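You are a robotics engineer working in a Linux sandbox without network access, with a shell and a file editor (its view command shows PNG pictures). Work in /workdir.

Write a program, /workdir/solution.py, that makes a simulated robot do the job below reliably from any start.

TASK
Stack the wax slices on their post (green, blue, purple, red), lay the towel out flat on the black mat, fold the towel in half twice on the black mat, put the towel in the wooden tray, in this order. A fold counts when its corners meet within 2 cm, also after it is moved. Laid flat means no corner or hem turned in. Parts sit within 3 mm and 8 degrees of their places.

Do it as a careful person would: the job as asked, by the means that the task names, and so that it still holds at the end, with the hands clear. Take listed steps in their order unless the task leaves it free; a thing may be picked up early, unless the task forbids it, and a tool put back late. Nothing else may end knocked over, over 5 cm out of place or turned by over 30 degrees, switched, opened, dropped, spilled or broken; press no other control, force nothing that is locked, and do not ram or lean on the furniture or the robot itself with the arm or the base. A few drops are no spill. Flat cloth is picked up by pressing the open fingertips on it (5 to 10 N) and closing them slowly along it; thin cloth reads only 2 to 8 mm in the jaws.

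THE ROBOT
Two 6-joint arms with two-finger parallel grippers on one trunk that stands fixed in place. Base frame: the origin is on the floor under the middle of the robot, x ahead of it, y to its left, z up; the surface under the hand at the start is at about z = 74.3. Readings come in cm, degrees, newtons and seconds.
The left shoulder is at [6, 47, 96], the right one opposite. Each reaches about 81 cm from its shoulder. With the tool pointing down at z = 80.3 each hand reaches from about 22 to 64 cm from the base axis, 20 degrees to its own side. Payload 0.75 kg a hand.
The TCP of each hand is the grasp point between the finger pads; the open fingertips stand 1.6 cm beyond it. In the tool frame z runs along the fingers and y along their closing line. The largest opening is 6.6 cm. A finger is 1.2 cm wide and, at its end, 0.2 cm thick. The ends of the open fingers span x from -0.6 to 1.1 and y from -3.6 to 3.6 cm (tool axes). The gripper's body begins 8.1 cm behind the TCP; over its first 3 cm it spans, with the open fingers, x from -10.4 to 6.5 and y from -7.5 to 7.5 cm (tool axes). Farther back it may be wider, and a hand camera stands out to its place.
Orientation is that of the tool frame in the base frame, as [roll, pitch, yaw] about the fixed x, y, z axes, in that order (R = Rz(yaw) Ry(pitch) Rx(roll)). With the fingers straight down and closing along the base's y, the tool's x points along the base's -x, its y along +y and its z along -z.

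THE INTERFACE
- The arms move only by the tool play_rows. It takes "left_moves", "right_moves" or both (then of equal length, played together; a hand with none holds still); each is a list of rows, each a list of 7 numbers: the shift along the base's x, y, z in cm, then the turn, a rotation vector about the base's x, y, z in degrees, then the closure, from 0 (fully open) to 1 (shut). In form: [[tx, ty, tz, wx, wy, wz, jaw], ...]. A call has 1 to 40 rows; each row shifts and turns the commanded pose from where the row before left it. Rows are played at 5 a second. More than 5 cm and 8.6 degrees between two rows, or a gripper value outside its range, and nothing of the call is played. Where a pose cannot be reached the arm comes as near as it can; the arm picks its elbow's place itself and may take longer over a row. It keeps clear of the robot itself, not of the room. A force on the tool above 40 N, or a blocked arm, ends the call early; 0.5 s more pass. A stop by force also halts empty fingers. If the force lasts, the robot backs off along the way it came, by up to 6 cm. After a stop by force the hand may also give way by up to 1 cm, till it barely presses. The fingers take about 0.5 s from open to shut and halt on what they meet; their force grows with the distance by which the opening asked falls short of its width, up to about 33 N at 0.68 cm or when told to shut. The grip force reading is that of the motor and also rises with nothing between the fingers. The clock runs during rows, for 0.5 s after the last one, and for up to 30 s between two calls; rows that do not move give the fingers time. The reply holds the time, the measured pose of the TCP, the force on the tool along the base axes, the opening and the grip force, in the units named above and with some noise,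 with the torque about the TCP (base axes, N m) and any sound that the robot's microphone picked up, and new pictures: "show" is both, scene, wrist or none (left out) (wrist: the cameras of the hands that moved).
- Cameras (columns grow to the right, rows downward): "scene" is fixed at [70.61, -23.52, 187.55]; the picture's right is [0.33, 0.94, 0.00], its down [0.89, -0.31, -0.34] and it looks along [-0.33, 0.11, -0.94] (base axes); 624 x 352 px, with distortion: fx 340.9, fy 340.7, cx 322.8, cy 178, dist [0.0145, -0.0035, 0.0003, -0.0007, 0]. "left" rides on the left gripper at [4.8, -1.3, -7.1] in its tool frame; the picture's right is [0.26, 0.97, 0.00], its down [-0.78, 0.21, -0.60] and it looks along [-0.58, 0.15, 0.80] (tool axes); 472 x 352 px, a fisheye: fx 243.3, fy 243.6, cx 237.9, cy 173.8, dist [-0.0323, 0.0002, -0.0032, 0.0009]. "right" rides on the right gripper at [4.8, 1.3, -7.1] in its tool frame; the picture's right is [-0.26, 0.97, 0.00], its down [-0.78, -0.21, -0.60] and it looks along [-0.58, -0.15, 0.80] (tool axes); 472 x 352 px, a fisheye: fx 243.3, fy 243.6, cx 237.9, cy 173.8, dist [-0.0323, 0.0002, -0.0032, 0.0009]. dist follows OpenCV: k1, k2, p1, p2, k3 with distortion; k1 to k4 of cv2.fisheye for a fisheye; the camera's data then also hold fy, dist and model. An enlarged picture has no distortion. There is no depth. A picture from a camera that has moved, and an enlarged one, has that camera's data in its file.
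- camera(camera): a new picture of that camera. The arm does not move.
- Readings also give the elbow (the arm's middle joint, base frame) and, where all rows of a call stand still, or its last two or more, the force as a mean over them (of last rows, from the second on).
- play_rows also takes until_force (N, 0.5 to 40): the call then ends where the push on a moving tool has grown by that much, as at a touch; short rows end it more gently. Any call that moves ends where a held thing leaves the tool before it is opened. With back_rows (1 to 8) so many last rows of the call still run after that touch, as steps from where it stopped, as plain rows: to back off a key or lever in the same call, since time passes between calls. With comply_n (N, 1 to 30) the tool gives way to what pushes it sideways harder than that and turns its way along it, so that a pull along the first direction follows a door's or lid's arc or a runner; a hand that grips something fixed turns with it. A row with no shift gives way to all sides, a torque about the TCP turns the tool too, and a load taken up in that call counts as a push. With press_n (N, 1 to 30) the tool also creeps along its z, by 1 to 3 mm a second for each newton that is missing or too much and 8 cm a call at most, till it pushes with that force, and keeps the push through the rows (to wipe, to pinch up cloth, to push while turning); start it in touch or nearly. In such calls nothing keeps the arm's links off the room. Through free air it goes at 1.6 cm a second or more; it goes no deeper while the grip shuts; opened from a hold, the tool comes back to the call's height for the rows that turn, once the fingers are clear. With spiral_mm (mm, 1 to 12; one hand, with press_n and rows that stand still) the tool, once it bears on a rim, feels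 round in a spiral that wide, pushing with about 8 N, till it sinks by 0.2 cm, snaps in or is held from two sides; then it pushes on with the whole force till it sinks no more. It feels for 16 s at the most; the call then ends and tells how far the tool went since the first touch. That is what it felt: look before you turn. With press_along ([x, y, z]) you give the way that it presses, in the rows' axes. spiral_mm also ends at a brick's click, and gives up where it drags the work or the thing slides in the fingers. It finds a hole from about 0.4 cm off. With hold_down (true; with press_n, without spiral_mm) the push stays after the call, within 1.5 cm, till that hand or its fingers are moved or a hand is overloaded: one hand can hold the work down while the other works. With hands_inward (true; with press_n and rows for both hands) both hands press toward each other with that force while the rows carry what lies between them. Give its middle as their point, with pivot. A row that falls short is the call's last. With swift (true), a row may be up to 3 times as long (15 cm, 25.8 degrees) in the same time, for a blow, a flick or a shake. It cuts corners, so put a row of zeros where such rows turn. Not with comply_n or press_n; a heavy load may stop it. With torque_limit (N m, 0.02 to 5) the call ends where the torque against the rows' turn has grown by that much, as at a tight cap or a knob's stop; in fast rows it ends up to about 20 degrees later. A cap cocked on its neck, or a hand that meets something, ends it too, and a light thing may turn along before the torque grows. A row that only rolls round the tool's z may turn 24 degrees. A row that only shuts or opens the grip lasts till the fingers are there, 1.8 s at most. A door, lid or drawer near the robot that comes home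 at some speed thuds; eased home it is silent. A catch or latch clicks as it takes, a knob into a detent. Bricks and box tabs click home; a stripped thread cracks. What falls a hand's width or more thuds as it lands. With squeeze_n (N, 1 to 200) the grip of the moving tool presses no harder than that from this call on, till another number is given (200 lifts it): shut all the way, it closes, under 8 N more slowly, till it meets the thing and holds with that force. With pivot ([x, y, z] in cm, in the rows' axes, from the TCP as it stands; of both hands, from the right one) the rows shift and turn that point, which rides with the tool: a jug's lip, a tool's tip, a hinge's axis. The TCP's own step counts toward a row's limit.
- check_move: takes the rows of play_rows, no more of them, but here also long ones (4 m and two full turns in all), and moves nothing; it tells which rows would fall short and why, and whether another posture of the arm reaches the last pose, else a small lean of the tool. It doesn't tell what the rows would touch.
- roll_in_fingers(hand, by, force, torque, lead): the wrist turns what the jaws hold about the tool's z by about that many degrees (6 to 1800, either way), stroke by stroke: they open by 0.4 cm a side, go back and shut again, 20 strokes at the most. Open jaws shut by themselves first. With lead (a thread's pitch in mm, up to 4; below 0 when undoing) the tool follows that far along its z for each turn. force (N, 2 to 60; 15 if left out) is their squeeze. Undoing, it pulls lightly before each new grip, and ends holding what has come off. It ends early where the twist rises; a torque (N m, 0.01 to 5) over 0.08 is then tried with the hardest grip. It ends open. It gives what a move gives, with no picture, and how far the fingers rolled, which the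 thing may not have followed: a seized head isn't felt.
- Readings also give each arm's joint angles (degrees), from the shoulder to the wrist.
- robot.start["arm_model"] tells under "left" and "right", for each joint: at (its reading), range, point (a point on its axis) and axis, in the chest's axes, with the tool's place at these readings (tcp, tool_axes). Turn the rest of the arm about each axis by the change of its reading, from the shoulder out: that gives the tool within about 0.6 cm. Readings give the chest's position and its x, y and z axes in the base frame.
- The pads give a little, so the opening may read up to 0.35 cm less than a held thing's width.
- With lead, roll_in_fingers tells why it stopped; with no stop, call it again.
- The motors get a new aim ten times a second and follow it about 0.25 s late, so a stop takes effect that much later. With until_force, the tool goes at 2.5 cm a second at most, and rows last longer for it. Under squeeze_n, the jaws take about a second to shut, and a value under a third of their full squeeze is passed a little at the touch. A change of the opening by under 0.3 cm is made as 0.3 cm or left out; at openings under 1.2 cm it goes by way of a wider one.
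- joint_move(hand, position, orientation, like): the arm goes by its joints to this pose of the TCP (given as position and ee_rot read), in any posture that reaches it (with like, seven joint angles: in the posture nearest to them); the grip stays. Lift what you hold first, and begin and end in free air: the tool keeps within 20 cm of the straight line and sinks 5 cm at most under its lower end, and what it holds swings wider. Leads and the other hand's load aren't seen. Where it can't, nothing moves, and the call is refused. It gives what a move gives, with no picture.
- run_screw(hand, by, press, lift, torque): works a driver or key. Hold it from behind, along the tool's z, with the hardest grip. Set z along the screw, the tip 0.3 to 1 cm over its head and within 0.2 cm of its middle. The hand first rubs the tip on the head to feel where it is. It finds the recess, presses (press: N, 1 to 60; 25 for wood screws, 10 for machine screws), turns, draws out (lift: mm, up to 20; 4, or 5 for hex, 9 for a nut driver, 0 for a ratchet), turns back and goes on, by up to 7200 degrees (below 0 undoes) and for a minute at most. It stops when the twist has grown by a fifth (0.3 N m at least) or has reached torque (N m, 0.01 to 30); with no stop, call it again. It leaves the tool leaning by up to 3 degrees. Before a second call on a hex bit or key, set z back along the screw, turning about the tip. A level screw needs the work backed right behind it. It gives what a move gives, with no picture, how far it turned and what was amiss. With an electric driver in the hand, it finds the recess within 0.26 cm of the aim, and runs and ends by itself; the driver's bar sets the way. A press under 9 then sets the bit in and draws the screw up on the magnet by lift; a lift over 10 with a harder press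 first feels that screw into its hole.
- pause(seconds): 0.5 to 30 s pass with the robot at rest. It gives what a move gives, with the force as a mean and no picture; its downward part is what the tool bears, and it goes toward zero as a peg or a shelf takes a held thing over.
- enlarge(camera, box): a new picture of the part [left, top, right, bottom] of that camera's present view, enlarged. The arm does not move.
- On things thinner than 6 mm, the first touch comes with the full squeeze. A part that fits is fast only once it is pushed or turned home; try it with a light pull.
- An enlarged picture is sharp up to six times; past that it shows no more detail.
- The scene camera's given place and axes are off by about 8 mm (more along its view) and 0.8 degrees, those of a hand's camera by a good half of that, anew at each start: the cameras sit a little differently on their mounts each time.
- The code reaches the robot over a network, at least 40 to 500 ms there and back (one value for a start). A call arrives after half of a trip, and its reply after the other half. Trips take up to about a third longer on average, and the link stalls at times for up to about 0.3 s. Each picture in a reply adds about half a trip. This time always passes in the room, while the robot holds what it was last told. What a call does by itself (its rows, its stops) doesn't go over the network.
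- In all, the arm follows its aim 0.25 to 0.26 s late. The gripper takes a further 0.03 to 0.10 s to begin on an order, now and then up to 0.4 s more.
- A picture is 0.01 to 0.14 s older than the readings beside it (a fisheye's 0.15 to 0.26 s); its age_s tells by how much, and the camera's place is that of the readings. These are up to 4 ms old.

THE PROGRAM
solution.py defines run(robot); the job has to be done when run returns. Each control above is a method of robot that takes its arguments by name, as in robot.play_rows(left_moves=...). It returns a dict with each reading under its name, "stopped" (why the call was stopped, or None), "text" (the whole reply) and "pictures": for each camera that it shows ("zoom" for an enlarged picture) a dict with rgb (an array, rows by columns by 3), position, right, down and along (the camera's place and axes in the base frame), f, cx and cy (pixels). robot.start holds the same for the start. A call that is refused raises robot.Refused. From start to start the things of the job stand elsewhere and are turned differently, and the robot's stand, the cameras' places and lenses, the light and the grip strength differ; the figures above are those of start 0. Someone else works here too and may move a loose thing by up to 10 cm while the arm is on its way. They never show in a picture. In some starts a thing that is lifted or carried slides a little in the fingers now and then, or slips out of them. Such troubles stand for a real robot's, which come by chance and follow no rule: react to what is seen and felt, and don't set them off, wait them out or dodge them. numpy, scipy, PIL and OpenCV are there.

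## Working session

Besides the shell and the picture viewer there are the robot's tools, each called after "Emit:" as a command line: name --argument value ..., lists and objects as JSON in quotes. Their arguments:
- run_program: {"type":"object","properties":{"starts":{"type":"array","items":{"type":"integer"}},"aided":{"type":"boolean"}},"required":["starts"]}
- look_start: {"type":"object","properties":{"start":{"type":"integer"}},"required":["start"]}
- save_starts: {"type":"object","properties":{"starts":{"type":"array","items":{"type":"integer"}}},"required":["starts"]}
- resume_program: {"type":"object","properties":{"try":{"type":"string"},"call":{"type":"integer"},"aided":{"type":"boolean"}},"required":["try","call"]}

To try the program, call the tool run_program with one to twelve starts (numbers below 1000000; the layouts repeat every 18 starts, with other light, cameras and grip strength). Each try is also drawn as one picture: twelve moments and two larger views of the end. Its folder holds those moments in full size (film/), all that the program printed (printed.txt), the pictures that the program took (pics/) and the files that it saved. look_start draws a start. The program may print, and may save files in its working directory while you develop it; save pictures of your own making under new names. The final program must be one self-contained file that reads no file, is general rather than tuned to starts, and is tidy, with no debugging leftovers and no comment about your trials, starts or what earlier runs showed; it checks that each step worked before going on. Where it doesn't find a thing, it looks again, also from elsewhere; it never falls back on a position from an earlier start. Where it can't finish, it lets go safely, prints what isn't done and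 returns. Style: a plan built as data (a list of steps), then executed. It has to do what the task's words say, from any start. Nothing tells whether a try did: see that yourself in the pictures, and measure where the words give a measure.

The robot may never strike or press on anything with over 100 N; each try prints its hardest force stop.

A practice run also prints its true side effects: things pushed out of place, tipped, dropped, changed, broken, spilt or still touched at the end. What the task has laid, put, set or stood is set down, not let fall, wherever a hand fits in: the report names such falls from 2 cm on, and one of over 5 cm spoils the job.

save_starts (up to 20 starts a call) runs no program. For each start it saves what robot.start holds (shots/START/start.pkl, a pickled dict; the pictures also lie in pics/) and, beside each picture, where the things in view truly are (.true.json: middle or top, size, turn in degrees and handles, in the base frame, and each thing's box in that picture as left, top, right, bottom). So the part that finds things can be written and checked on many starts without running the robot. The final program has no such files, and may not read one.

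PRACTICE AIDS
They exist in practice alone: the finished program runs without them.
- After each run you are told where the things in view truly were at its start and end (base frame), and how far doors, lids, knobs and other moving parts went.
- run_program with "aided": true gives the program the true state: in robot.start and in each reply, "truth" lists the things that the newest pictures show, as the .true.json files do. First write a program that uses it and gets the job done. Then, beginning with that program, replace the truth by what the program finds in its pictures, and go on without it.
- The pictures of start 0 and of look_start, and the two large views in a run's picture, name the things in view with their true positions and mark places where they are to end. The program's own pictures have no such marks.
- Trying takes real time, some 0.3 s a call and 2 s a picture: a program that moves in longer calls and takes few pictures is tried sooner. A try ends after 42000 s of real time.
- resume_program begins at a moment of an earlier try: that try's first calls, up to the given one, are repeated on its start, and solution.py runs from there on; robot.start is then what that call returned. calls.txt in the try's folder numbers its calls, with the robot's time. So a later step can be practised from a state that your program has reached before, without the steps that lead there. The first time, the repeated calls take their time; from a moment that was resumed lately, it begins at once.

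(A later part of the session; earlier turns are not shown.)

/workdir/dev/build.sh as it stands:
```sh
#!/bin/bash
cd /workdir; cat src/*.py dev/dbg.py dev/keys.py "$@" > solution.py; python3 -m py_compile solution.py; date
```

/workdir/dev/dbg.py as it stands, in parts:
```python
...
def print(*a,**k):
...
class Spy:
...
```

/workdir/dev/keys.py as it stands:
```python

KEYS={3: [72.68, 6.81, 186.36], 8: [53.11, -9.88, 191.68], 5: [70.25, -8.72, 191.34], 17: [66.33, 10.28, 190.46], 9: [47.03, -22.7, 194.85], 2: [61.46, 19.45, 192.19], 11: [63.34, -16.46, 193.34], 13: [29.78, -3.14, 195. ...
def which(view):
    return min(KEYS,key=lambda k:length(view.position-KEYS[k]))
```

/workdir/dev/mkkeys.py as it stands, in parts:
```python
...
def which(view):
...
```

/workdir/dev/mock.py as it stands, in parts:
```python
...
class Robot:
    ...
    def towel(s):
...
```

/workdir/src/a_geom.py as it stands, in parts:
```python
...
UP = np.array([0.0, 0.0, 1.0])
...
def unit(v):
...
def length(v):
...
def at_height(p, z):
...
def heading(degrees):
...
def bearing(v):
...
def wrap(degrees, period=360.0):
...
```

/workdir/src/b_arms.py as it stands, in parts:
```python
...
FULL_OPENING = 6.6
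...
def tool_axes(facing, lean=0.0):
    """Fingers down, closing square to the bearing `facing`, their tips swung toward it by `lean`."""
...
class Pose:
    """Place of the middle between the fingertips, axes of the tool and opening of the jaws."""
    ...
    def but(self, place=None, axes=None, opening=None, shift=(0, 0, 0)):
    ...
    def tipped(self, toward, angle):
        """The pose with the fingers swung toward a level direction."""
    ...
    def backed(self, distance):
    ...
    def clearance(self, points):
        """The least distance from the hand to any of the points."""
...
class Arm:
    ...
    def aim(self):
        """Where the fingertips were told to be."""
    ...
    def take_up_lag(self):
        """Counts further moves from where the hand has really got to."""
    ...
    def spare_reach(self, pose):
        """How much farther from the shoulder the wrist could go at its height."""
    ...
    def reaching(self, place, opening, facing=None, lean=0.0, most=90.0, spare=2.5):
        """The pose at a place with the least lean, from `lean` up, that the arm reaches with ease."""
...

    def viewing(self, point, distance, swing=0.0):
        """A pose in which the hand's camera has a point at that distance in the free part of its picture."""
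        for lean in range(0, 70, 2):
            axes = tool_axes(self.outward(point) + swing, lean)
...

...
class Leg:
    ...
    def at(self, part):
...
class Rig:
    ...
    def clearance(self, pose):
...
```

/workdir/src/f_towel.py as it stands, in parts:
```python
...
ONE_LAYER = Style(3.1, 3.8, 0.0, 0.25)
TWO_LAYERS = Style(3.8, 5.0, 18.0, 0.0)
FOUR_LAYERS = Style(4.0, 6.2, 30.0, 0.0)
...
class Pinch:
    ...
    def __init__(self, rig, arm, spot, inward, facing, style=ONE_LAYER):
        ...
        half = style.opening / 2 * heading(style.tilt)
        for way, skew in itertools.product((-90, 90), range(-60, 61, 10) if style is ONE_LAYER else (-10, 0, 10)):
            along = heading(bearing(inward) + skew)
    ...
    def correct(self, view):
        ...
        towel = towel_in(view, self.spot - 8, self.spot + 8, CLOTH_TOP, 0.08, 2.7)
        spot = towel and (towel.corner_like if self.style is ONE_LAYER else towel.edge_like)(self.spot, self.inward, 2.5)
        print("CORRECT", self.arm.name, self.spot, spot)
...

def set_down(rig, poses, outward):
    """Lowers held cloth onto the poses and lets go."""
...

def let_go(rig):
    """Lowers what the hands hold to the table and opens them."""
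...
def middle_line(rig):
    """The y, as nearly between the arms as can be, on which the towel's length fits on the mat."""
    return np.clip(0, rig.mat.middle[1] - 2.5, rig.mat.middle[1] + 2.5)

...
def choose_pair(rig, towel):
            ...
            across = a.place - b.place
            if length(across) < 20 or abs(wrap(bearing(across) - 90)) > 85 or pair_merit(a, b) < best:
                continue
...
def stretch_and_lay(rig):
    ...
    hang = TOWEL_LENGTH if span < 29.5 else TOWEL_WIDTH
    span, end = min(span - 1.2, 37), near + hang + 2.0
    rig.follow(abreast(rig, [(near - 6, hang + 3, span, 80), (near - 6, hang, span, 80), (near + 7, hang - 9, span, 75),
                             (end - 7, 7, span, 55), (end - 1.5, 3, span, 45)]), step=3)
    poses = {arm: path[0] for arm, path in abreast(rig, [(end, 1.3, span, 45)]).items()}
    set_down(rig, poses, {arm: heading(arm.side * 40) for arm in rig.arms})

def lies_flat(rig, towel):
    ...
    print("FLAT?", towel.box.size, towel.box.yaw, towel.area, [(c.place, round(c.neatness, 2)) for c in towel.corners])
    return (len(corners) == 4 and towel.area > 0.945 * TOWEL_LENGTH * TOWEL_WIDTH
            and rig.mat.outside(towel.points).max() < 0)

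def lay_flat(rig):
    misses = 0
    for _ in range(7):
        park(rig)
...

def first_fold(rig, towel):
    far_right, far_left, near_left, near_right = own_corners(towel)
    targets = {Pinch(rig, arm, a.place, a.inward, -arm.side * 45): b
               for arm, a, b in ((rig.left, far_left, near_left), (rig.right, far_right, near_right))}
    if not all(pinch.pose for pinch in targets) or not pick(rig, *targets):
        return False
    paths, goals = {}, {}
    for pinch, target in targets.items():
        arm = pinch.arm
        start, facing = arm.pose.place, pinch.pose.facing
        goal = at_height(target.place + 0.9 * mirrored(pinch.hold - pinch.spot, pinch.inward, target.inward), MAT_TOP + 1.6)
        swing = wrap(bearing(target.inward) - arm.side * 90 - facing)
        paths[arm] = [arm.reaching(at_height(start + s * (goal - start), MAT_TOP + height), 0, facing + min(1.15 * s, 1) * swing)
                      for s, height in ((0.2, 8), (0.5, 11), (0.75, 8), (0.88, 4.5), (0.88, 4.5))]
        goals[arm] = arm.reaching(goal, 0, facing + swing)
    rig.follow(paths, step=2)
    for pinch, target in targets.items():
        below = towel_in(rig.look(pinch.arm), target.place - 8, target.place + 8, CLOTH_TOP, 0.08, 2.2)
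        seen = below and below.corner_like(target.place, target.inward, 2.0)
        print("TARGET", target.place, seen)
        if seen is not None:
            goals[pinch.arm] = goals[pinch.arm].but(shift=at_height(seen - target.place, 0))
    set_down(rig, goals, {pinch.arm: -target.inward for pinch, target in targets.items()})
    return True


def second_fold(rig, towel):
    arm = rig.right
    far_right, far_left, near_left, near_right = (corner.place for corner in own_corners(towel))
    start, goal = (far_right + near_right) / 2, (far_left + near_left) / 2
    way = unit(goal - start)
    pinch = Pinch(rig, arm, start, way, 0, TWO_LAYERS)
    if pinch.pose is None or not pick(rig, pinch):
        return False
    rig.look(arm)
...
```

View /workdir/dev/m.png

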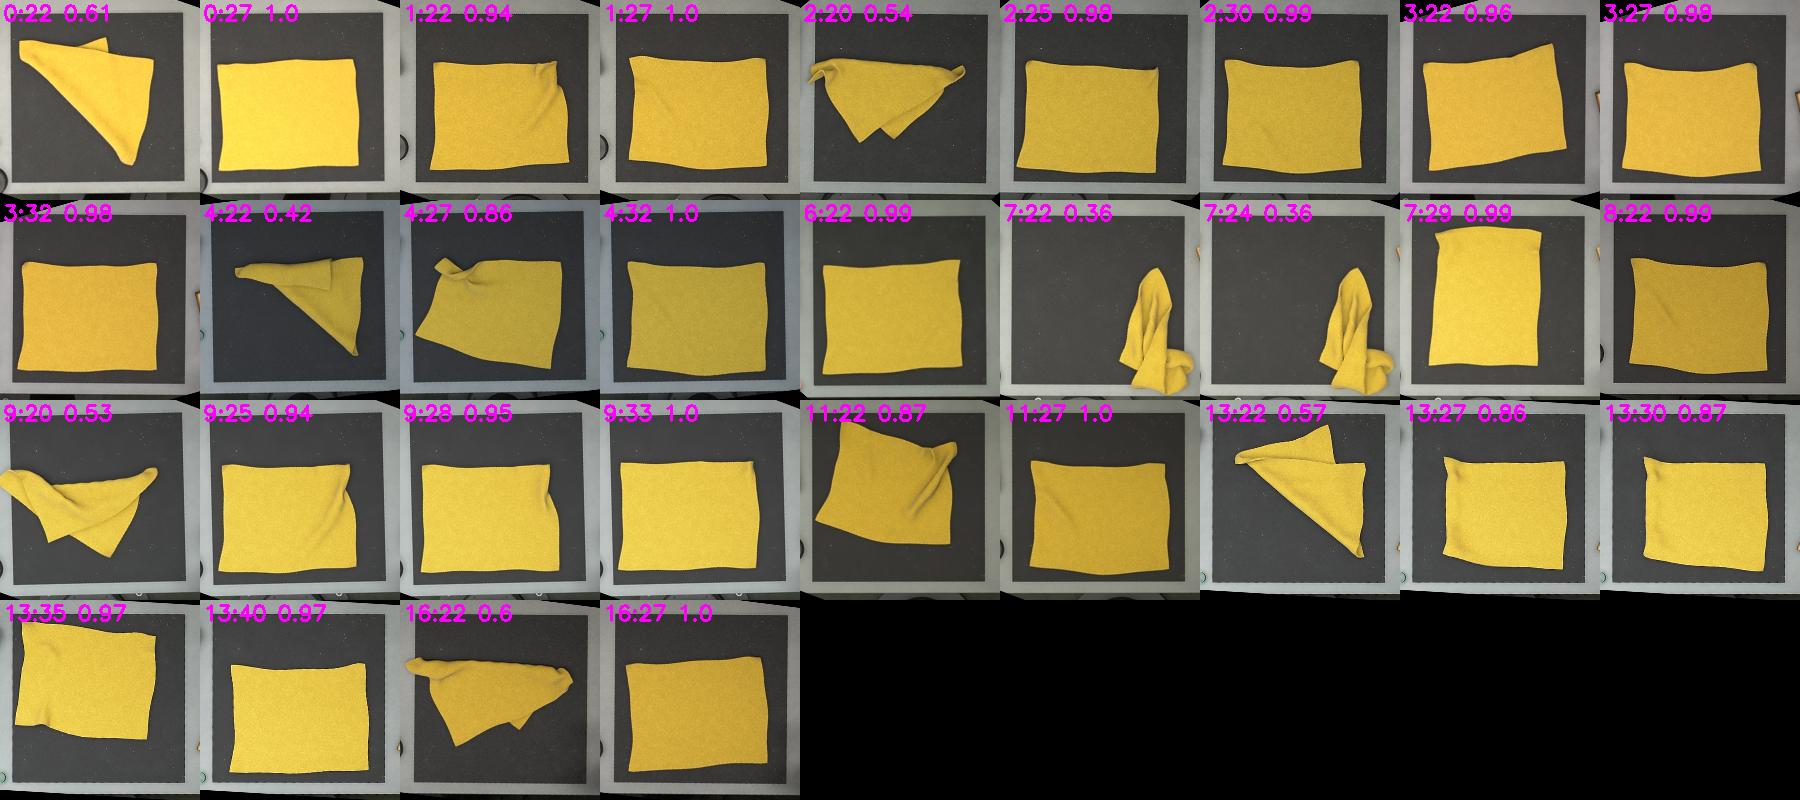

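```bash
cd /workdir; cp -r src dev/src_010; python3 - <<'E'
import re
p='src/b_arms.py'; s=open(p).read()
s=s.replace('''    def viewing(self, point, distance, swing=0.0):
        """A pose in which the hand's camera has a point at that distance in the free part of its picture."""
        for lean in range(0, 70, 2):''','''    def viewing(self, point, distance, swing=0.0, least=0):
        """A pose in which the hand's camera has a point at that distance in the free part of its picture."""
        for lean in range(least, 70, 2):''')
open(p,'w').write(s)

p='src/f_towel.py'; s=open(p).read()
a=s.index('def set_down'); b=s.index('def let_go')
s=s[:a]+'''def release_pose(rig, arm, place, facing, inward):
    """The pose at a place in which held cloth best leans outward, so that its border falls that way."""
    def cost(lean, tilt):
        pose = poses[lean, tilt]
        room = min(rig.clearance(pose.backed(d)) for d in (0, 5))
        return (((35 - tilt) / 20) ** 2 + (lean / 25) ** 2
                + 10 * max(0.8 - arm.spare_reach(pose), 0) + 10 * max(1.5 - room, 0))

    poses = {(lean, tilt): Pose(place, tool_axes(facing, lean), 0).tipped(inward, tilt)
             for lean in range(-40, 41, 8) for tilt in range(35, -36, -7)}
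    return poses[min(poses, key=lambda angles: cost(*angles))]


def set_down(rig, poses):
    """Lowers held cloth onto the poses and lets go; the lower finger keeps its height as it opens."""
    for arm in poses:
        arm.take_up_lag()
    rig.follow({arm: [pose, pose] for arm, pose in poses.items()}, step=1.3)
    paths = {arm: [pose.but(opening=opening, shift=(0.5 + opening / 2 * abs(pose.axes[2, 1])) * UP)
                   for opening in (1.8, 3.4, 5.0, FULL_OPENING, FULL_OPENING)] for arm, pose in poses.items()}
    rig.follow({arm: [*path, path[-1].backed(3), path[-1].backed(4).but(shift=5 * UP)]
                for arm, path in paths.items()}, step=2)


'''+s[b:]
s=s.replace('''    return np.clip(0, rig.mat.middle[1] - 2.5, rig.mat.middle[1] + 2.5)''','''    return np.clip(-10, rig.mat.middle[1] - 2.2, rig.mat.middle[1] + 2.2)''')
s=s.replace('min(span - 1.2, 37), near + hang + 2.0','min(span - 0.5, 37), near + hang + 1.2')
s=s.replace('''    poses = {arm: path[0] for arm, path in abreast(rig, [(end, 1.3, span, 45)]).items()}
    set_down(rig, poses, {arm: heading(arm.side * 40) for arm in rig.arms})''','''    set_down(rig, {arm: release_pose(rig, arm, pose.place, pose.facing, heading(-arm.side * 135))
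                   for arm, (pose,) in abreast(rig, [(end, 1.1, span, 45)]).items()})''')
s=s.replace('abs(wrap(bearing(across) - 90)) > 85','abs(wrap(bearing(across) - 90)) > 100')
s=s.replace('''towel.area > 0.945 * TOWEL_LENGTH * TOWEL_WIDTH
''','''towel.area > 0.935 * TOWEL_LENGTH * TOWEL_WIDTH and abs(towel.box.yaw) > 75
''')
s=s.replace('for _ in range(7):','for _ in range(9):')
a=s.index('def first_fold'); b=s.index('def second_fold')
s=s[:a]+'''def first_fold(rig, towel):
    far_right, far_left, near_left, near_right = own_corners(towel)
    targets = {Pinch(rig, arm, a.place, a.inward, -arm.side * 45, CORNER): b
               for arm, a, b in ((rig.left, far_left, near_left), (rig.right, far_right, near_right))}
    if not all(pinch.pose for pinch in targets) or not pick(rig, *targets):
        return False
    span = hand_span(rig)

    def goals(places):
        left, right = (place + 0.9 * mirrored(pinch.hold - pinch.spot, pinch.inward, target.inward)
                       for place, (pinch, target) in zip(places, targets.items()))
        right = left + unit(right - left) * min(length(right - left) - 1.0, span - 0.3)
        poses = {}
        for place, (pinch, target) in zip((left, right), targets.items()):
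            inward = mirrored(pinch.along, pinch.inward, target.inward)
            facing = bearing(inward) + bearing(pinch.along) - pinch.pose.facing
            poses[pinch.arm] = release_pose(rig, pinch.arm, at_height(place, MAT_TOP + 1.6), facing, inward)
        return poses

    places = [target.place + [0.6, 0] for target in targets.values()]
    rig.follow({arm: [Leg(arm, arm.aim, goal).at(part).but(shift=height * UP)
                      for part, height in ((0.2, 4), (0.5, 8), (0.75, 5.5), (0.88, 2.5), (0.88, 2.5))]
                for arm, goal in goals(places).items()}, step=2)
    for i, (pinch, target) in enumerate(targets.items()):
        below = towel_in(rig.look(pinch.arm), target.place - 8, target.place + 8, CLOTH_TOP, 0.08, 2.2)
        seen = below and below.corner_like(target.place, target.inward, 2.0)
        print("TARGET", target.place, seen)
        if seen is not None:
            places[i] = seen
    set_down(rig, goals(places))
    return True


'''+s[b:]
s=s.replace('TWO_LAYERS = Style','CORNER = ONE_LAYER\nTWO_LAYERS = Style')
s=s.replace('if style is ONE_LAYER else (-10, 0, 10)','if style in (ONE_LAYER, CORNER) else (-10, 0, 10)').replace('if self.style is ONE_LAYER else','if self.style in (ONE_LAYER, CORNER) else')
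open(p,'w').write(s)
E
cat > dev/e8.py <<'E'
PRESS2=4
def stacks():
    c=np.array(TRUTH['towel']['own_corners']); return c
def inspect(rig,spots):
    for swing,lean,d in ((0,0,24),(-28,30,30),(28,30,30)):
        rig.follow({a:[a.viewing(at_height(p,75.3),d,swing,lean)]*3 for a,p in spots.items()},step=4.5)
        for a,p in spots.items(): rig.look(a,at=[at_height(p[:2]+[i,j],z) for i in (-6,6) for j in (-6,6) for z in (74.3,77)])
def nudge(rig,moves,depth,layers=2):
    poses={a:a.reaching(at_height(p,MAT_TOP+TOUCH+0.45*layers),0,most=40) for a,(p,d) in moves.items()}
    hover(rig,poses,4)
    rig.follow({a:[p.but(shift=1.2*UP)]*2 for a,p in poses.items()},step=2)
    for a in poses: a.take_up_lag()
    rig.follow({a:[p.but(shift=-depth*UP)]*2 for a,p in poses.items()},step=1)
    s={a:a.pose.place for a in poses}
    for k in range(2):
        rig.follow({a:[a.aim.but(shift=at_height(s[a][:2]+moves[a][1]-a.pose.place[:2],0))] for a in poses},step=0.6)
    for a in poses: print('NUDGE',a.name,depth,'want',moves[a][1],'went',a.pose.place-s[a],'z',s[a][2])
    rig.follow({a:[a.pose.but(opening=0,shift=z*UP) for z in (0.3,2,8)] for a in poses},step=2)
VARIANTS=[ # tilt bite opening depth slide pre regrip
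 (6,3.8,5,1.0,1.0,0,0),(6,5.2,6.4,1.0,1.0,0,0),(12,4.5,5.8,1.5,1.3,0,0),(28,4.5,6.3,.6,1.3,0,0),(40,4.0,6.4,.6,1.4,0,0),
 (43,1.5,3.5,.6,1.2,3.5,0),(6,2.6,3.8,1.0,1.2,0,0),(32,3.3,5,.6,1.3,0,1),(0,5.5,4.5,1.8,0,0,0)]
def trial(rig,arm,v,top,bottom):
    tilt,bite,op,depth,slide,pre,regrip=VARIANTS[v]
    i=rig.arms.index(arm); c=stacks()
    way=unit((c[bottom[1-i]]-c[bottom[i]])[:2]); side=heading(bearing(way)+arm.side*90)
    spot=c[bottom[i],:2]+6.3*side
    pinch=Pinch(rig,arm,spot,way,0,Style(bite,op,tilt,0.0 if tilt else .5))
    if pinch.pose is None: print('TRIAL',v,arm.name,'nopose'); return
    other=rig.arms[1-i]
    hover(rig,{arm:pinch.pose}); pinch.correct(rig.look(arm)); c0=stacks()
    rig.follow({arm:[pinch.pose.but(shift=1.8*UP)]*2},step=2.5); arm.take_up_lag()
    p=pinch.pose.but(shift=-depth*UP); rig.go(arm,p,step=1.2)
    cs=heading(tilt); al=at_height(pinch.along,0)
    def closing(p):
        ws=list(np.arange(p.opening-.55,1.25,-.55))+[0,0,0]
        return [p.but(opening=w,shift=(p.opening-w)/2*(cs[0]*slide*al-cs[1]*UP)) for w in ws]
    path=[p.but(shift=pre*al)]; path+=closing(path[-1])
    rig.go(arm,*path,step=.9,squeeze_n=30)
    if regrip:
        q=path[-1].but(opening=3,shift=1.5*(cs[0]*al+cs[1]*UP)); rig.go(arm,q,q,*closing(q),step=1.6)
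    hold=arm.pose; arm.take_up_lag()
    rig.go(arm,arm.aim.but(shift=5*UP),step=1.5); arm.take_up_lag(); op1=arm.reading.opening
    rig.look(arm); c1=stacks(); c2=c1
    ok=c1[bottom[i],2]>c0[bottom[i],2]+1.0 and op1>.3
    back=0
    if ok:
        back=3.5
        rig.go(arm,arm.aim.but(shift=-back*al),step=1.5); rig.look(arm); c2=stacks()
    op2=arm.reading.opening
    set_down(rig,{arm:release_pose(rig,arm,at_height(hold.place-(back+.8)*al,MAT_TOP+1.3),pinch.pose.facing,pinch.along)})
    rig.look(arm); c3=stacks()
    B=np.array([way,side]).T
    off=lambda c,j:(c[top[j]]-c[bottom[j]])[:2]@B
    print('TRIAL',v,arm.name[0],int(ok),'op',op1,op2,'bite %.1f'%((hold.place[:2]-pinch.spot)@way),'z %.1f'%hold.place[2],'lift',(c1-c0)[[top[i],bottom[i]],2],'here',off(c0,i),off(c3,i)-off(c0,i),'far',off(c3,1-i)-off(c0,1-i),'moved %.1f'%((c3-c0)[bottom[1-i],:2]@way))
def run(robot):
    global CORNER
    robot=Spy(robot); rig=Rig(robot); n=which(rig.lenses['scene'])
    k=[0,1,2,3,5,6,7,8,10,11,14,16].index(n)
    CORNER=(ONE_LAYER,Style(3.2,4.6,25.0,0.0))[k%2]
    calibrate(rig); print('mat',CORNER.tilt)
    rig.obstacles['post']=np.array([at_height(TRUTH['stepped ring post']['centre'],z) for z in (76,78,80,82,83.5)])
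    try: towel=lay_flat(rig)
    except Failure as f: builtins.print(f); return
    c=stacks(); order=np.argsort(c[:,0]); bottom=sorted(order[:2],key=lambda j:-c[j,1]); top=sorted(order[2:],key=lambda j:-c[j,1])
    print('STEP first_fold')
    for _ in range(3):
        if first_fold(rig,towel): break
        let_go(rig); towel=look_at_mat(rig)
    else: return
    for r in range(3):
        park(rig); c=stacks(); rig.look(at=[at_height(c[j,:2]+[a,b],75) for j in bottom for a in (-3,16) for b in (-3,3)]); c=stacks()
        print('OFFSETS',r,*[c[t]-c[b] for t,b in zip(top,bottom)],'bottom',*c[bottom,:2])
        if r<2: inspect(rig,{a:c[b] for a,b in zip(rig.arms,bottom)})
        if r==2: break
        moves={}
        for a,t,b in zip(rig.arms,top,bottom):
            want=(c[b]-c[t])[:2]
            if r==0 and length(want)<1.2: want=want+1.6*heading(70*k+a.side*60)
            moves[a]=(c[t,:2]+3.5*heading(-a.side*45),want)
        nudge(rig,moves,(0,.5,1.1)[k%3])
    print('STEP lab')
    for j in range(9):
        c=stacks()
        if max(length((c[t]-c[b])[:2]) for t,b in zip(top,bottom))>4: break
        trial(rig,rig.arms[1-j%2],(k*4+j)%9,top,bottom)
    park(rig); look_at_mat(rig)
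E
dev/build.sh dev/e8.py; cat dev/mock.py; python3 dev/mock.py 0 11 16
```

```text
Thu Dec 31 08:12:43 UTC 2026
# kinematic dry run of solution.py: checks code paths, row limits and reach
import sys,os,pickle,json,numpy as np,cv2
os.makedirs('/tmp/mock',exist_ok=True); os.chdir('/tmp/mock'); sys.path.insert(0,'/workdir')
import solution as S
from scipy.spatial.transform import Rotation as R
class Robot:
    class Refused(Exception): pass
    def __init__(s,n):
        s.start=pickle.load(open(f'/workdir/shots/{n}/start.pkl','rb')); s.T=json.load(open(f'/workdir/shots/{n}/pics/000_scene.true.json'))['things']
        s.start['truth']=s.T; s.r=dict(s.start); s.mat=S.Rectangle([o for o in s.T if o['name']=='black mat'][0]['top'],(44,45),0); s.state=0; s.n=n
        s.arms={a:S.Arm(a,s.start) for a in ('left','right')}
    def towel(s):
        n=s.mat.middle[0]-22;y=np.clip(0,s.mat.middle[1]-2.5,s.mat.middle[1]+2.5); Q=lambda x,dy,a,b:S.Rectangle((n+x,y+dy),(a,b),0).corners
        return [S.Rectangle(s.mat.middle+[10,38],(19,19),5).corners,[[n+10,y-12],[n+16,y-10],[n+22,y+15],[n+9,y-5]],[[n+28,y-20],[n+28,y+20],[n+7,y+5]],Q(16,0,28,35.5),Q(9,0,14,35.5),Q(9,-8,14,35.5),Q(9,0,14,18)][min(s.state,6)]
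    def play_rows(s,**k):
        s.r['stopped']=None
        for i in range(40):
            for a,row in [(a,k[a+'_moves'][i]) for a in ('left','right') if len(k.get(a+'_moves',[]))>i]:
                assert np.linalg.norm(row[:3])<=5*(3 if k.get('swift') else 1) and np.linalg.norm(row[3:6])<=8.6*(3 if k.get('swift') else 1),row
                if k.get('until_force') and np.linalg.norm(np.subtract(s.r['left_position'],s.r['right_position']))>33: s.r['stopped']='touch'; break
                s.r[a+'_position']=np.add(s.r[a+'_position'],row[:3]); s.r[a+'_ee_rot']=(R.from_rotvec(row[3:6],degrees=True)*R.from_euler('xyz',s.r[a+'_ee_rot'],degrees=True)).as_euler('xyz',degrees=True)
                o=max(6.6*(1-row[6]),.4)
                if o==.4<s.r[a+'_opening'] and (a=='right' or s.state==0): s.state+=1
                if o>.4==s.r[a+'_opening'] and s.state==5: s.state+=1
                s.r[a+'_opening']=o; A=s.arms[a]; A.update(s.r); p=A.reading
                if A.spare_reach(p)<0 or abs(S.wrap(p.facing-A.outward(p.place)))>168: print('REACH',s.n,s.state,a,p.place,round(p.facing),round(A.spare_reach(p),1))
        s.r['time_s']=round(s.r['time_s']+.8+.2*len(k.get('left_moves') or k['right_moves']),1)
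        return dict(s.r)
    def camera(s,camera,box=None):
        p=dict(s.start['pictures'][camera])
        if camera!='scene':
            A=s.arms[camera]; v=A.camera_at(S.View(p),A.reading); p.update(position=v.position,right=v.axes[:,0],down=v.axes[:,1],along=v.axes[:,2])
        if box:
            h,w=p['rgb'].shape[:2]; z=min(w/(box[2]-box[0]),h/(box[3]-box[1])); p.update(f=p['f']*z,fy=p['f']*z,cx=w/2+z*(p['cx']-(box[0]+box[2])/2),cy=h/2+z*(p['cy']-(box[1]+box[3])/2))
        v=S.View(p); im=np.full_like(p['rgb'],150); t=[o for o in s.T if 'tray' in o['name']][0]
        for P,c,z in ((s.mat.corners,(50,50,50),74.3),(S.Rectangle(t['top'],(25,21),t['yaw']+90).corners,(180,140,88),76.4),(s.towel(),(200,160,55),74.7)):
            cv2.fillPoly(im,[np.int32(v.project([S.at_height(q,z) for q in P])*16)],c,cv2.LINE_AA,4)
        p['rgb']=im; return dict(pictures={'zoom' if box else camera:p})
    enlarge=camera
for n in map(int,sys.argv[1:]):
    r=Robot(n)
    def cal(rig): rig.mat=r.mat; rig.follow({a:[S.rest_pose(a)] for a in rig.arms})
    S.calibrate=cal; S.run(r); print(n,'done',r.state,r.r['time_s'])
REACH 0 5 right [51.88 11.23 81.45] 83 -0.2
REACH 0 5 right [54.19 13.31 81.81] 78 -2.2
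REACH 0 5 right [56.49 15.39 82.16] 72 -4.7
REACH 0 5 right [58.8  17.47 82.51] 66 -7.7
REACH 0 5 right [61.11 19.55 82.86] 61 -11.0
REACH 0 5 right [63.41 21.63 83.21] 55 -14.8
REACH 0 5 right [65.72 23.71 83.56] 50 -18.8
REACH 0 5 right [65.72 23.71 81.06] 50 -19.0
REACH 0 5 right [65.72 23.71 78.56] 50 -19.4
REACH 0 5 right [65.72 23.71 78.56] 50 -19.4
REACH 0 5 right [66.55 24.69 77.63] 50 -20.9
REACH 0 5 right [67.37 25.67 76.7 ] 50 -22.4
REACH 0 5 right [67.37 25.67 76.7 ] 50 -22.4
REACH 0 5 right [67.37 25.67 76.1 ] 50 -22.6
REACH 0 5 right [67.37 25.67 75.5 ] 50 -22.8
REACH 0 5 right [67.37 25.67 75.5 ] 50 -22.8
REACH 0 5 right [66.82 25.87 75.5 ] 50 -22.6
REACH 0 5 right [66.26 26.07 75.5 ] 50 -22.4
REACH 0 5 right [65.71 26.27 75.5 ] 50 -22.2
REACH 0 5 right [65.15 26.47 75.5 ] 50 -22.0
REACH 0 5 right [64.6  26.67 75.5 ] 50 -21.8
REACH 0 5 right [64.04 26.87 75.5 ] 50 -21.6
REACH 0 5 right [63.49 27.07 75.5 ] 50 -21.5
REACH 0 5 right [62.93 27.27 75.5 ] 50 -21.3
REACH 0 5 right [62.38 27.47 75.5 ] 50 -21.1
REACH 0 5 right [61.82 27.67 75.5 ] 50 -20.9
REACH 0 5 right [61.27 27.87 75.5 ] 50 -20.8
REACH 0 5 right [60.71 28.07 75.5 ] 50 -20.6
REACH 0 5 right [60.16 28.27 75.5 ] 50 -20.5
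REACH 0 5 right [59.6  28.47 75.5 ] 50 -20.3
REACH 0 5 right [59.05 28.67 75.5 ] 50 -20.2
REACH 0 5 right [58.49 28.87 75.5 ] 50 -20.0
REACH 0 5 right [57.94 29.07 75.5 ] 50 -19.9
REACH 0 5 right [57.38 29.27 75.5 ] 50 -19.7
REACH 0 5 right [56.83 29.47 75.5 ] 50 -19.6
REACH 0 5 right [56.27 29.67 75.5 ] 50 -19.5
REACH 0 5 right [55.72 29.87 75.5 ] 50 -19.4
REACH 0 5 right [55.16 30.07 75.5 ] 50 -19.2
REACH 0 5 right [54.61 30.27 75.5 ] 50 -19.1
REACH 0 5 right [54.05 30.47 75.5 ] 50 -19.0
REACH 0 5 right [53.5  30.67 75.5 ] 50 -18.9
REACH 0 5 right [52.94 30.87 75.5 ] 50 -18.8
REACH 0 5 right [52.39 31.07 75.5 ] 50 -18.7
REACH 0 5 right [51.83 31.27 75.5 ] 50 -18.6
REACH 0 5 right [51.27 31.47 75.5 ] 50 -18.5
REACH 0 5 right [51.27 31.47 75.5 ] 50 -18.5
REACH 0 5 right [51.27 31.47 75.8 ] 50 -18.4
REACH 0 5 right [51.27 31.47 77.5 ] 50 -18.0
REACH 0 5 right [51.27 31.47 79.5 ] 50 -17.5
REACH 0 5 right [51.27 31.47 81.5 ] 50 -17.3
REACH 0 5 right [51.27 31.47 83.5 ] 50 -17.1
REACH 0 5 right [51.27 31.47 86.25] 50 -17.1
REACH 0 5 right [51.27 31.47 89.  ] 50 -17.4
REACH 0 6 right [50.04 27.39 89.61] 48 -14.2
REACH 0 6 right [48.8  23.31 90.22] 46 -11.0
REACH 0 6 right [47.56 19.23 90.84] 44 -7.8
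REACH 0 6 right [46.32 15.15 91.45] 41 -4.7
REACH 0 6 right [45.08 11.07 92.06] 39 -1.7
REACH 0 7 right [51.88 11.23 81.45] 83 -0.2
REACH 0 7 right [54.19 13.31 81.81] 78 -2.2
REACH 0 7 right [56.49 15.39 82.16] 72 -4.7
REACH 0 7 right [58.8  17.47 82.51] 66 -7.7
REACH 0 7 right [61.11 19.55 82.86] 61 -11.0
REACH 0 7 right [63.41 21.63 83.21] 55 -14.8
REACH 0 7 right [65.72 23.71 83.56] 50 -18.8
REACH 0 7 right [65.72 23.71 81.06] 50 -19.0
REACH 0 7 right [65.72 23.71 78.56] 50 -19.4
REACH 0 7 right [65.72 23.71 78.56] 50 -19.4
REACH 0 7 right [66.55 24.69 77.63] 50 -20.9
REACH 0 7 right [67.37 25.67 76.7 ] 50 -22.4
REACH 0 7 right [67.37 25.67 76.7 ] 50 -22.4
REACH 0 7 right [67.37 25.67 76.1 ] 50 -22.6
REACH 0 7 right [67.37 25.67 75.5 ] 50 -22.8
REACH 0 7 right [67.37 25.67 75.5 ] 50 -22.8
REACH 0 7 right [66.82 25.87 75.5 ] 50 -22.6
REACH 0 7 right [66.26 26.07 75.5 ] 50 -22.4
REACH 0 7 right [65.71 26.27 75.5 ] 50 -22.2
REACH 0 7 right [65.15 26.47 75.5 ] 50 -22.0
REACH 0 7 right [64.6  26.67 75.5 ] 50 -21.8
REACH 0 7 right [64.04 26.87 75.5 ] 50 -21.6
REACH 0 7 right [63.49 27.07 75.5 ] 50 -21.5
REACH 0 7 right [62.93 27.27 75.5 ] 50 -21.3
REACH 0 7 right [62.38 27.47 75.5 ] 50 -21.1
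REACH 0 7 right [61.82 27.67 75.5 ] 50 -20.9
REACH 0 7 right [61.27 27.87 75.5 ] 50 -20.8
REACH 0 7 right [60.71 28.07 75.5 ] 50 -20.6
REACH 0 7 right [60.16 28.27 75.5 ] 50 -20.5
REACH 0 7 right [59.6  28.47 75.5 ] 50 -20.3
REACH 0 7 right [59.05 28.67 75.5 ] 50 -20.2
REACH 0 7 right [58.49 28.87 75.5 ] 50 -20.0
REACH 0 7 right [57.94 29.07 75.5 ] 50 -19.9
REACH 0 7 right [57.38 29.27 75.5 ] 50 -19.7
REACH 0 7 right [56.83 29.47 75.5 ] 50 -19.6
REACH 0 7 right [56.27 29.67 75.5 ] 50 -19.5
REACH 0 7 right [55.72 29.87 75.5 ] 50 -19.4
REACH 0 7 right [55.16 30.07 75.5 ] 50 -19.2
REACH 0 7 right [54.61 30.27 75.5 ] 50 -19.1
REACH 0 7 right [54.05 30.47 75.5 ] 50 -19.0
REACH 0 7 right [53.5  30.67 75.5 ] 50 -18.9
REACH 0 7 right [52.94 30.87 75.5 ] 50 -18.8
REACH 0 7 right [52.39 31.07 75.5 ] 50 -18.7
REACH 0 7 right [51.83 31.27 75.5 ] 50 -18.6
REACH 0 7 right [51.27 31.47 75.5 ] 50 -18.5
REACH 0 7 right [51.27 31.47 75.5 ] 50 -18.5
REACH 0 7 right [51.27 31.47 75.8 ] 50 -18.4
REACH 0 7 right [51.27 31.47 77.5 ] 50 -18.0
REACH 0 7 right [51.27 31.47 79.5 ] 50 -17.5
REACH 0 7 right [51.27 31.47 81.5 ] 50 -17.3
REACH 0 7 right [51.27 31.47 83.5 ] 50 -17.1
REACH 0 7 right [51.27 31.47 86.25] 50 -17.1
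REACH 0 7 right [51.27 31.47 89.  ] 50 -17.4
REACH 0 7 right [50.04 27.39 89.61] 48 -14.2
REACH 0 7 right [48.8  23.31 90.22] 46 -11.0
REACH 0 7 right [47.56 19.23 90.84] 44 -7.8
REACH 0 7 right [46.32 15.15 91.45] 41 -4.7
REACH 0 7 right [45.08 11.07 92.06] 39 -1.7
0 done 7 176.2
REACH 11 4 right [53.77 17.32 80.29] 54 -2.9
REACH 11 4 right [53.77 17.32 80.29] 54 -2.9
REACH 11 4 right [53.77 17.32 80.29] 54 -2.9
REACH 11 4 right [52.09 17.67 80.46] 50 -2.2
REACH 11 4 right [50.41 18.02 80.62] 45 -1.8
REACH 11 4 right [48.72 18.36 80.79] 40 -1.7
REACH 11 4 right [47.04 18.71 80.96] 36 -1.9
REACH 11 4 right [45.36 19.06 81.12] 31 -2.4
REACH 11 4 right [43.67 19.4  81.29] 26 -3.2
REACH 11 4 right [43.67 19.4  81.29] 26 -3.2
REACH 11 4 right [43.67 19.4  81.29] 26 -3.2
REACH 11 4 right [45.64 18.17 81.29] 33 -1.2
REACH 11 4 right [55.49 12.02 81.29] 68 -0.7
REACH 11 4 right [57.46 10.79 81.29] 75 -2.6
REACH 11 4 right [59.43  9.56 81.29] 82 -5.0
REACH 11 4 right [59.43  9.56 81.29] 82 -5.0
REACH 11 4 right [59.43  9.56 81.29] 82 -5.0
REACH 11 5 right [62.17 12.44 81.62] 77 -7.5
REACH 11 5 right [64.91 15.32 81.94] 72 -10.5
REACH 11 5 right [67.65 18.2  82.26] 67 -14.0
REACH 11 5 right [70.39 21.08 82.59] 62 -17.9
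REACH 11 5 right [73.13 23.95 82.91] 57 -22.3
REACH 11 5 right [75.87 26.83 83.24] 52 -26.9
REACH 11 5 right [78.61 29.71 83.56] 47 -31.9
REACH 11 5 right [78.61 29.71 81.06] 47 -32.1
REACH 11 5 right [78.61 29.71 78.56] 47 -32.5
REACH 11 5 right [78.61 29.71 78.56] 47 -32.5
REACH 11 5 right [79.49 30.64 77.63] 47 -34.0
REACH 11 5 right [80.37 31.57 76.7 ] 47 -35.5
REACH 11 5 right [80.37 31.57 76.7 ] 47 -35.5
REACH 11 5 right [80.37 31.57 76.1 ] 47 -35.7
REACH 11 5 right [80.37 31.57 75.5 ] 47 -35.9
REACH 11 5 right [80.37 31.57 75.5 ] 47 -35.9
REACH 11 5 right [79.79 31.58 75.5 ] 47 -35.5
REACH 11 5 right [79.2  31.59 75.5 ] 47 -35.1
REACH 11 5 right [78.61 31.6  75.5 ] 47 -34.7
REACH 11 5 right [78.02 31.6  75.5 ] 47 -34.3
REACH 11 5 right [77.43 31.61 75.5 ] 47 -33.9
REACH 11 5 right [76.84 31.62 75.5 ] 47 -33.5
REACH 11 5 right [76.25 31.62 75.5 ] 47 -33.1
REACH 11 5 right [75.66 31.63 75.5 ] 47 -32.7
REACH 11 5 right [75.07 31.64 75.5 ] 47 -32.3
REACH 11 5 right [74.48 31.64 75.5 ] 47 -32.0
REACH 11 5 right [73.89 31.65 75.5 ] 47 -31.6
REACH 11 5 right [73.3  31.66 75.5 ] 47 -31.2
REACH 11 5 right [72.71 31.66 75.5 ] 47 -30.8
REACH 11 5 right [72.12 31.67 75.5 ] 47 -30.5
REACH 11 5 right [71.53 31.68 75.5 ] 47 -30.1
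REACH 11 5 right [70.94 31.69 75.5 ] 47 -29.7
REACH 11 5 right [70.35 31.69 75.5 ] 47 -29.4
REACH 11 5 right [69.76 31.7  75.5 ] 47 -29.0
REACH 11 5 right [69.17 31.71 75.5 ] 47 -28.6
REACH 11 5 right [68.58 31.71 75.5 ] 47 -28.3
REACH 11 5 right [67.99 31.72 75.5 ] 47 -27.9
REACH 11 5 right [67.4  31.73 75.5 ] 47 -27.6
REACH 11 5 right [66.81 31.73 75.5 ] 47 -27.2
REACH 11 5 right [66.22 31.74 75.5 ] 47 -26.9
REACH 11 5 right [65.63 31.75 75.5 ] 47 -26.5
REACH 11 5 right [65.04 31.75 75.5 ] 47 -26.2
REACH 11 5 right [64.45 31.76 75.5 ] 47 -25.9
REACH 11 5 right [63.86 31.77 75.5 ] 47 -25.5
REACH 11 5 right [63.27 31.77 75.5 ] 47 -25.2
REACH 11 5 right [63.27 31.77 75.5 ] 47 -25.2
REACH 11 5 right [63.27 31.77 75.8 ] 47 -25.1
REACH 11 5 right [63.27 31.77 77.5 ] 47 -24.6
REACH 11 5 right [63.27 31.77 79.5 ] 47 -24.2
REACH 11 5 right [63.27 31.77 81.5 ] 47 -23.9
REACH 11 5 right [63.27 31.77 83.5 ] 47 -23.8
REACH 11 5 right [63.27 31.77 86.25] 47 -23.8
REACH 11 5 right [63.27 31.77 89.  ] 47 -24.1
REACH 11 6 right [61.47 27.89 89.58] 45 -20.7
REACH 11 6 right [59.67 24.01 90.16] 43 -17.4
REACH 11 6 right [57.86 20.13 90.74] 41 -14.2
REACH 11 6 right [56.06 16.24 91.31] 39 -10.9
REACH 11 6 right [54.26 12.36 91.89] 38 -7.7
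REACH 11 6 right [52.45  8.48 92.47] 36 -4.6
REACH 11 6 right [50.65  4.59 93.05] 34 -1.4
REACH 11 6 right [53.77 17.32 80.29] 54 -2.9
REACH 11 6 right [53.77 17.32 80.29] 54 -2.9
REACH 11 6 right [53.77 17.32 80.29] 54 -2.9
REACH 11 6 right [52.09 17.67 80.46] 50 -2.2
REACH 11 6 right [50.41 18.02 80.62] 45 -1.8
REACH 11 6 right [48.72 18.36 80.79] 40 -1.7
REACH 11 6 right [47.04 18.71 80.96] 36 -1.9
REACH 11 6 right [45.36 19.06 81.12] 31 -2.4
REACH 11 6 right [43.67 19.4  81.29] 26 -3.2
REACH 11 6 right [43.67 19.4  81.29] 26 -3.2
REACH 11 6 right [43.67 19.4  81.29] 26 -3.2
REACH 11 6 right [45.64 18.17 81.29] 33 -1.2
REACH 11 6 right [55.49 12.02 81.29] 68 -0.7
REACH 11 6 right [57.46 10.79 81.29] 75 -2.6
REACH 11 6 right [59.43  9.56 81.29] 82 -5.0
REACH 11 6 right [59.43  9.56 81.29] 82 -5.0
REACH 11 6 right [59.43  9.56 81.29] 82 -5.0
REACH 11 7 right [62.17 12.44 81.62] 77 -7.5
REACH 11 7 right [64.91 15.32 81.94] 72 -10.5
REACH 11 7 right [67.65 18.2  82.26] 67 -14.0
REACH 11 7 right [70.39 21.08 82.59] 62 -17.9
REACH 11 7 right [73.13 23.95 82.91] 57 -22.3
REACH 11 7 right [75.87 26.83 83.24] 52 -26.9
REACH 11 7 right [78.61 29.71 83.56] 47 -31.9
REACH 11 7 right [78.61 29.71 81.06] 47 -32.1
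REACH 11 7 right [78.61 29.71 78.56] 47 -32.5
REACH 11 7 right [78.61 29.71 78.56] 47 -32.5
REACH 11 7 right [79.49 30.64 77.63] 47 -34.0
REACH 11 7 right [80.37 31.57 76.7 ] 47 -35.5
REACH 11 7 right [80.37 31.57 76.7 ] 47 -35.5
REACH 11 7 right [80.37 31.57 76.1 ] 47 -35.7
REACH 11 7 right [80.37 31.57 75.5 ] 47 -35.9
REACH 11 7 right [80.37 31.57 75.5 ] 47 -35.9
REACH 11 7 right [79.79 31.58 75.5 ] 47 -35.5
REACH 11 7 right [79.2  31.59 75.5 ] 47 -35.1
REACH 11 7 right [78.61 31.6  75.5 ] 47 -34.7
REACH 11 7 right [78.02 31.6  75.5 ] 47 -34.3
REACH 11 7 right [77.43 31.61 75.5 ] 47 -33.9
REACH 11 7 right [76.84 31.62 75.5 ] 47 -33.5
REACH 11 7 right [76.25 31.62 75.5 ] 47 -33.1
REACH 11 7 right [75.66 31.63 75.5 ] 47 -32.7
REACH 11 7 right [75.07 31.64 75.5 ] 47 -32.3
REACH 11 7 right [74.48 31.64 75.5 ] 47 -32.0
REACH 11 7 right [73.89 31.65 75.5 ] 47 -31.6
REACH 11 7 right [73.3  31.66 75.5 ] 47 -31.2
REACH 11 7 right [72.71 31.66 75.5 ] 47 -30.8
REACH 11 7 right [72.12 31.67 75.5 ] 47 -30.5
REACH 11 7 right [71.53 31.68 75.5 ] 47 -30.1
REACH 11 7 right [70.94 31.69 75.5 ] 47 -29.7
REACH 11 7 right [70.35 31.69 75.5 ] 47 -29.4
REACH 11 7 right [69.76 31.7  75.5 ] 47 -29.0
REACH 11 7 right [69.17 31.71 75.5 ] 47 -28.6
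REACH 11 7 right [68.58 31.71 75.5 ] 47 -28.3
REACH 11 7 right [67.99 31.72 75.5 ] 47 -27.9
REACH 11 7 right [67.4  31.73 75.5 ] 47 -27.6
REACH 11 7 right [66.81 31.73 75.5 ] 47 -27.2
REACH 11 7 right [66.22 31.74 75.5 ] 47 -26.9
REACH 11 7 right [65.63 31.75 75.5 ] 47 -26.5
REACH 11 7 right [65.04 31.75 75.5 ] 47 -26.2
REACH 11 7 right [64.45 31.76 75.5 ] 47 -25.9
REACH 11 7 right [63.86 31.77 75.5 ] 47 -25.5
REACH 11 7 right [63.27 31.77 75.5 ] 47 -25.2
REACH 11 7 right [63.27 31.77 75.5 ] 47 -25.2
REACH 11 7 right [63.27 31.77 75.8 ] 47 -25.1
REACH 11 7 right [63.27 31.77 77.5 ] 47 -24.6
REACH 11 7 right [63.27 31.77 79.5 ] 47 -24.2
REACH 11 7 right [63.27 31.77 81.5 ] 47 -23.9
REACH 11 7 right [63.27 31.77 83.5 ] 47 -23.8
REACH 11 7 right [63.27 31.77 86.25] 47 -23.8
REACH 11 7 right [63.27 31.77 89.  ] 47 -24.1
REACH 11 7 right [61.47 27.89 89.58] 45 -20.7
REACH 11 7 right [59.67 24.01 90.16] 43 -17.4
REACH 11 7 right [57.86 20.13 90.74] 41 -14.2
REACH 11 7 right [56.06 16.24 91.31] 39 -10.9
REACH 11 7 right [54.26 12.36 91.89] 38 -7.7
REACH 11 7 right [52.45  8.48 92.47] 36 -4.6
REACH 11 7 right [50.65  4.59 93.05] 34 -1.4
11 done 7 178.0
REACH 16 5 right [58.76  3.65 88.37] 69 -1.6
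REACH 16 5 right [61.46  5.51 87.41] 63 -4.1
REACH 16 5 right [64.16  7.37 86.45] 58 -6.7
REACH 16 5 right [66.87  9.23 85.49] 53 -9.6
REACH 16 5 right [69.57 11.09 84.53] 47 -12.5
REACH 16 5 right [72.27 12.95 83.56] 42 -15.6
REACH 16 5 right [72.27 12.95 81.06] 42 -15.8
REACH 16 5 right [72.27 12.95 78.56] 42 -16.2
REACH 16 5 right [72.27 12.95 78.56] 42 -16.2
REACH 16 5 right [73.22 13.81 77.63] 42 -17.7
REACH 16 5 right [74.17 14.67 76.7 ] 42 -19.3
REACH 16 5 right [74.17 14.67 76.7 ] 42 -19.3
REACH 16 5 right [74.17 14.67 75.93] 42 -19.5
REACH 16 5 right [74.17 14.67 75.17] 42 -19.7
REACH 16 5 right [74.17 14.67 74.4 ] 42 -20.0
REACH 16 5 right [74.17 14.67 74.4 ] 42 -20.0
REACH 16 5 right [73.59 14.74 74.4 ] 42 -19.6
REACH 16 5 right [73.01 14.81 74.4 ] 42 -19.2
REACH 16 5 right [72.43 14.87 74.4 ] 42 -18.8
REACH 16 5 right [71.84 14.94 74.4 ] 42 -18.5
REACH 16 5 right [71.26 15.   74.4 ] 42 -18.1
REACH 16 5 right [70.68 15.07 74.4 ] 42 -17.7
REACH 16 5 right [70.1  15.13 74.4 ] 42 -17.3
REACH 16 5 right [69.51 15.2  74.4 ] 42 -17.0
REACH 16 5 right [68.93 15.26 74.4 ] 42 -16.6
REACH 16 5 right [68.35 15.33 74.4 ] 42 -16.2
REACH 16 5 right [67.76 15.4  74.4 ] 42 -15.9
REACH 16 5 right [67.18 15.46 74.4 ] 42 -15.5
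REACH 16 5 right [66.6  15.53 74.4 ] 42 -15.2
REACH 16 5 right [66.02 15.59 74.4 ] 42 -14.8
REACH 16 5 right [65.43 15.66 74.4 ] 42 -14.5
REACH 16 5 right [64.85 15.72 74.4 ] 42 -14.1
REACH 16 5 right [64.27 15.79 74.4 ] 42 -13.8
REACH 16 5 right [63.69 15.85 74.4 ] 42 -13.4
REACH 16 5 right [63.1  15.92 74.4 ] 42 -13.1
REACH 16 5 right [62.52 15.99 74.4 ] 42 -12.8
REACH 16 5 right [61.94 16.05 74.4 ] 42 -12.4
REACH 16 5 right [61.35 16.12 74.4 ] 42 -12.1
REACH 16 5 right [60.77 16.18 74.4 ] 42 -11.8
REACH 16 5 right [60.19 16.25 74.4 ] 42 -11.5
REACH 16 5 right [59.61 16.31 74.4 ] 42 -11.2
REACH 16 5 right [59.02 16.38 74.4 ] 42 -10.8
REACH 16 5 right [58.44 16.44 74.4 ] 42 -10.5
REACH 16 5 right [57.86 16.51 74.4 ] 42 -10.2
REACH 16 5 right [57.27 16.57 74.4 ] 42 -9.9
REACH 16 5 right [57.27 16.57 74.4 ] 42 -9.9
REACH 16 5 right [57.27 16.57 74.7 ] 42 -9.8
REACH 16 5 right [57.27 16.57 76.4 ] 42 -9.3
REACH 16 5 right [57.27 16.57 78.4 ] 42 -8.8
REACH 16 5 right [57.27 16.57 80.4 ] 42 -8.4
REACH 16 5 right [57.27 16.57 82.4 ] 42 -8.2
REACH 16 5 right [57.27 16.57 85.7 ] 42 -8.2
REACH 16 5 right [57.27 16.57 89.  ] 42 -8.5
REACH 16 6 right [55.39 12.67 89.73] 40 -5.3
REACH 16 6 right [53.5   8.77 90.47] 38 -2.2
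REACH 16 7 right [58.76  3.65 88.37] 69 -1.6
REACH 16 7 right [61.46  5.51 87.41] 63 -4.1
REACH 16 7 right [64.16  7.37 86.45] 58 -6.7
REACH 16 7 right [66.87  9.23 85.49] 53 -9.6
REACH 16 7 right [69.57 11.09 84.53] 47 -12.5
REACH 16 7 right [72.27 12.95 83.56] 42 -15.6
REACH 16 7 right [72.27 12.95 81.06] 42 -15.8
REACH 16 7 right [72.27 12.95 78.56] 42 -16.2
REACH 16 7 right [72.27 12.95 78.56] 42 -16.2
REACH 16 7 right [73.22 13.81 77.63] 42 -17.7
REACH 16 7 right [74.17 14.67 76.7 ] 42 -19.3
REACH 16 7 right [74.17 14.67 76.7 ] 42 -19.3
REACH 16 7 right [74.17 14.67 75.93] 42 -19.5
REACH 16 7 right [74.17 14.67 75.17] 42 -19.7
REACH 16 7 right [74.17 14.67 74.4 ] 42 -20.0
REACH 16 7 right [74.17 14.67 74.4 ] 42 -20.0
REACH 16 7 right [73.59 14.74 74.4 ] 42 -19.6
REACH 16 7 right [73.01 14.81 74.4 ] 42 -19.2
REACH 16 7 right [72.43 14.87 74.4 ] 42 -18.8
REACH 16 7 right [71.84 14.94 74.4 ] 42 -18.5
REACH 16 7 right [71.26 15.   74.4 ] 42 -18.1
REACH 16 7 right [70.68 15.07 74.4 ] 42 -17.7
REACH 16 7 right [70.1  15.13 74.4 ] 42 -17.3
REACH 16 7 right [69.51 15.2  74.4 ] 42 -17.0
REACH 16 7 right [68.93 15.26 74.4 ] 42 -16.6
REACH 16 7 right [68.35 15.33 74.4 ] 42 -16.2
REACH 16 7 right [67.76 15.4  74.4 ] 42 -15.9
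REACH 16 7 right [67.18 15.46 74.4 ] 42 -15.5
REACH 16 7 right [66.6  15.53 74.4 ] 42 -15.2
REACH 16 7 right [66.02 15.59 74.4 ] 42 -14.8
REACH 16 7 right [65.43 15.66 74.4 ] 42 -14.5
REACH 16 7 right [64.85 15.72 74.4 ] 42 -14.1
REACH 16 7 right [64.27 15.79 74.4 ] 42 -13.8
REACH 16 7 right [63.69 15.85 74.4 ] 42 -13.4
REACH 16 7 right [63.1  15.92 74.4 ] 42 -13.1
REACH 16 7 right [62.52 15.99 74.4 ] 42 -12.8
REACH 16 7 right [61.94 16.05 74.4 ] 42 -12.4
REACH 16 7 right [61.35 16.12 74.4 ] 42 -12.1
REACH 16 7 right [60.77 16.18 74.4 ] 42 -11.8
REACH 16 7 right [60.19 16.25 74.4 ] 42 -11.5
REACH 16 7 right [59.61 16.31 74.4 ] 42 -11.2
REACH 16 7 right [59.02 16.38 74.4 ] 42 -10.8
REACH 16 7 right [58.44 16.44 74.4 ] 42 -10.5
REACH 16 7 right [57.86 16.51 74.4 ] 42 -10.2
REACH 16 7 right [57.27 16.57 74.4 ] 42 -9.9
REACH 16 7 right [57.27 16.57 74.4 ] 42 -9.9
REACH 16 7 right [57.27 16.57 74.7 ] 42 -9.8
REACH 16 7 right [57.27 16.57 76.4 ] 42 -9.3
REACH 16 7 right [57.27 16.57 78.4 ] 42 -8.8
REACH 16 7 right [57.27 16.57 80.4 ] 42 -8.4
REACH 16 7 right [57.27 16.57 82.4 ] 42 -8.2
REACH 16 7 right [57.27 16.57 85.7 ] 42 -8.2
REACH 16 7 right [57.27 16.57 89.  ] 42 -8.5
REACH 16 7 right [55.39 12.67 89.73] 40 -5.3
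REACH 16 7 right [53.5   8.77 90.47] 38 -2.2
16 done 7 174.6/workdir/solution.py:370: UserWarning: Gimbal lock detected. Setting third angle to zero since it is not possible to uniquely determine all angles.
  reply = self.robot.play_rows(**rows, **options)
```

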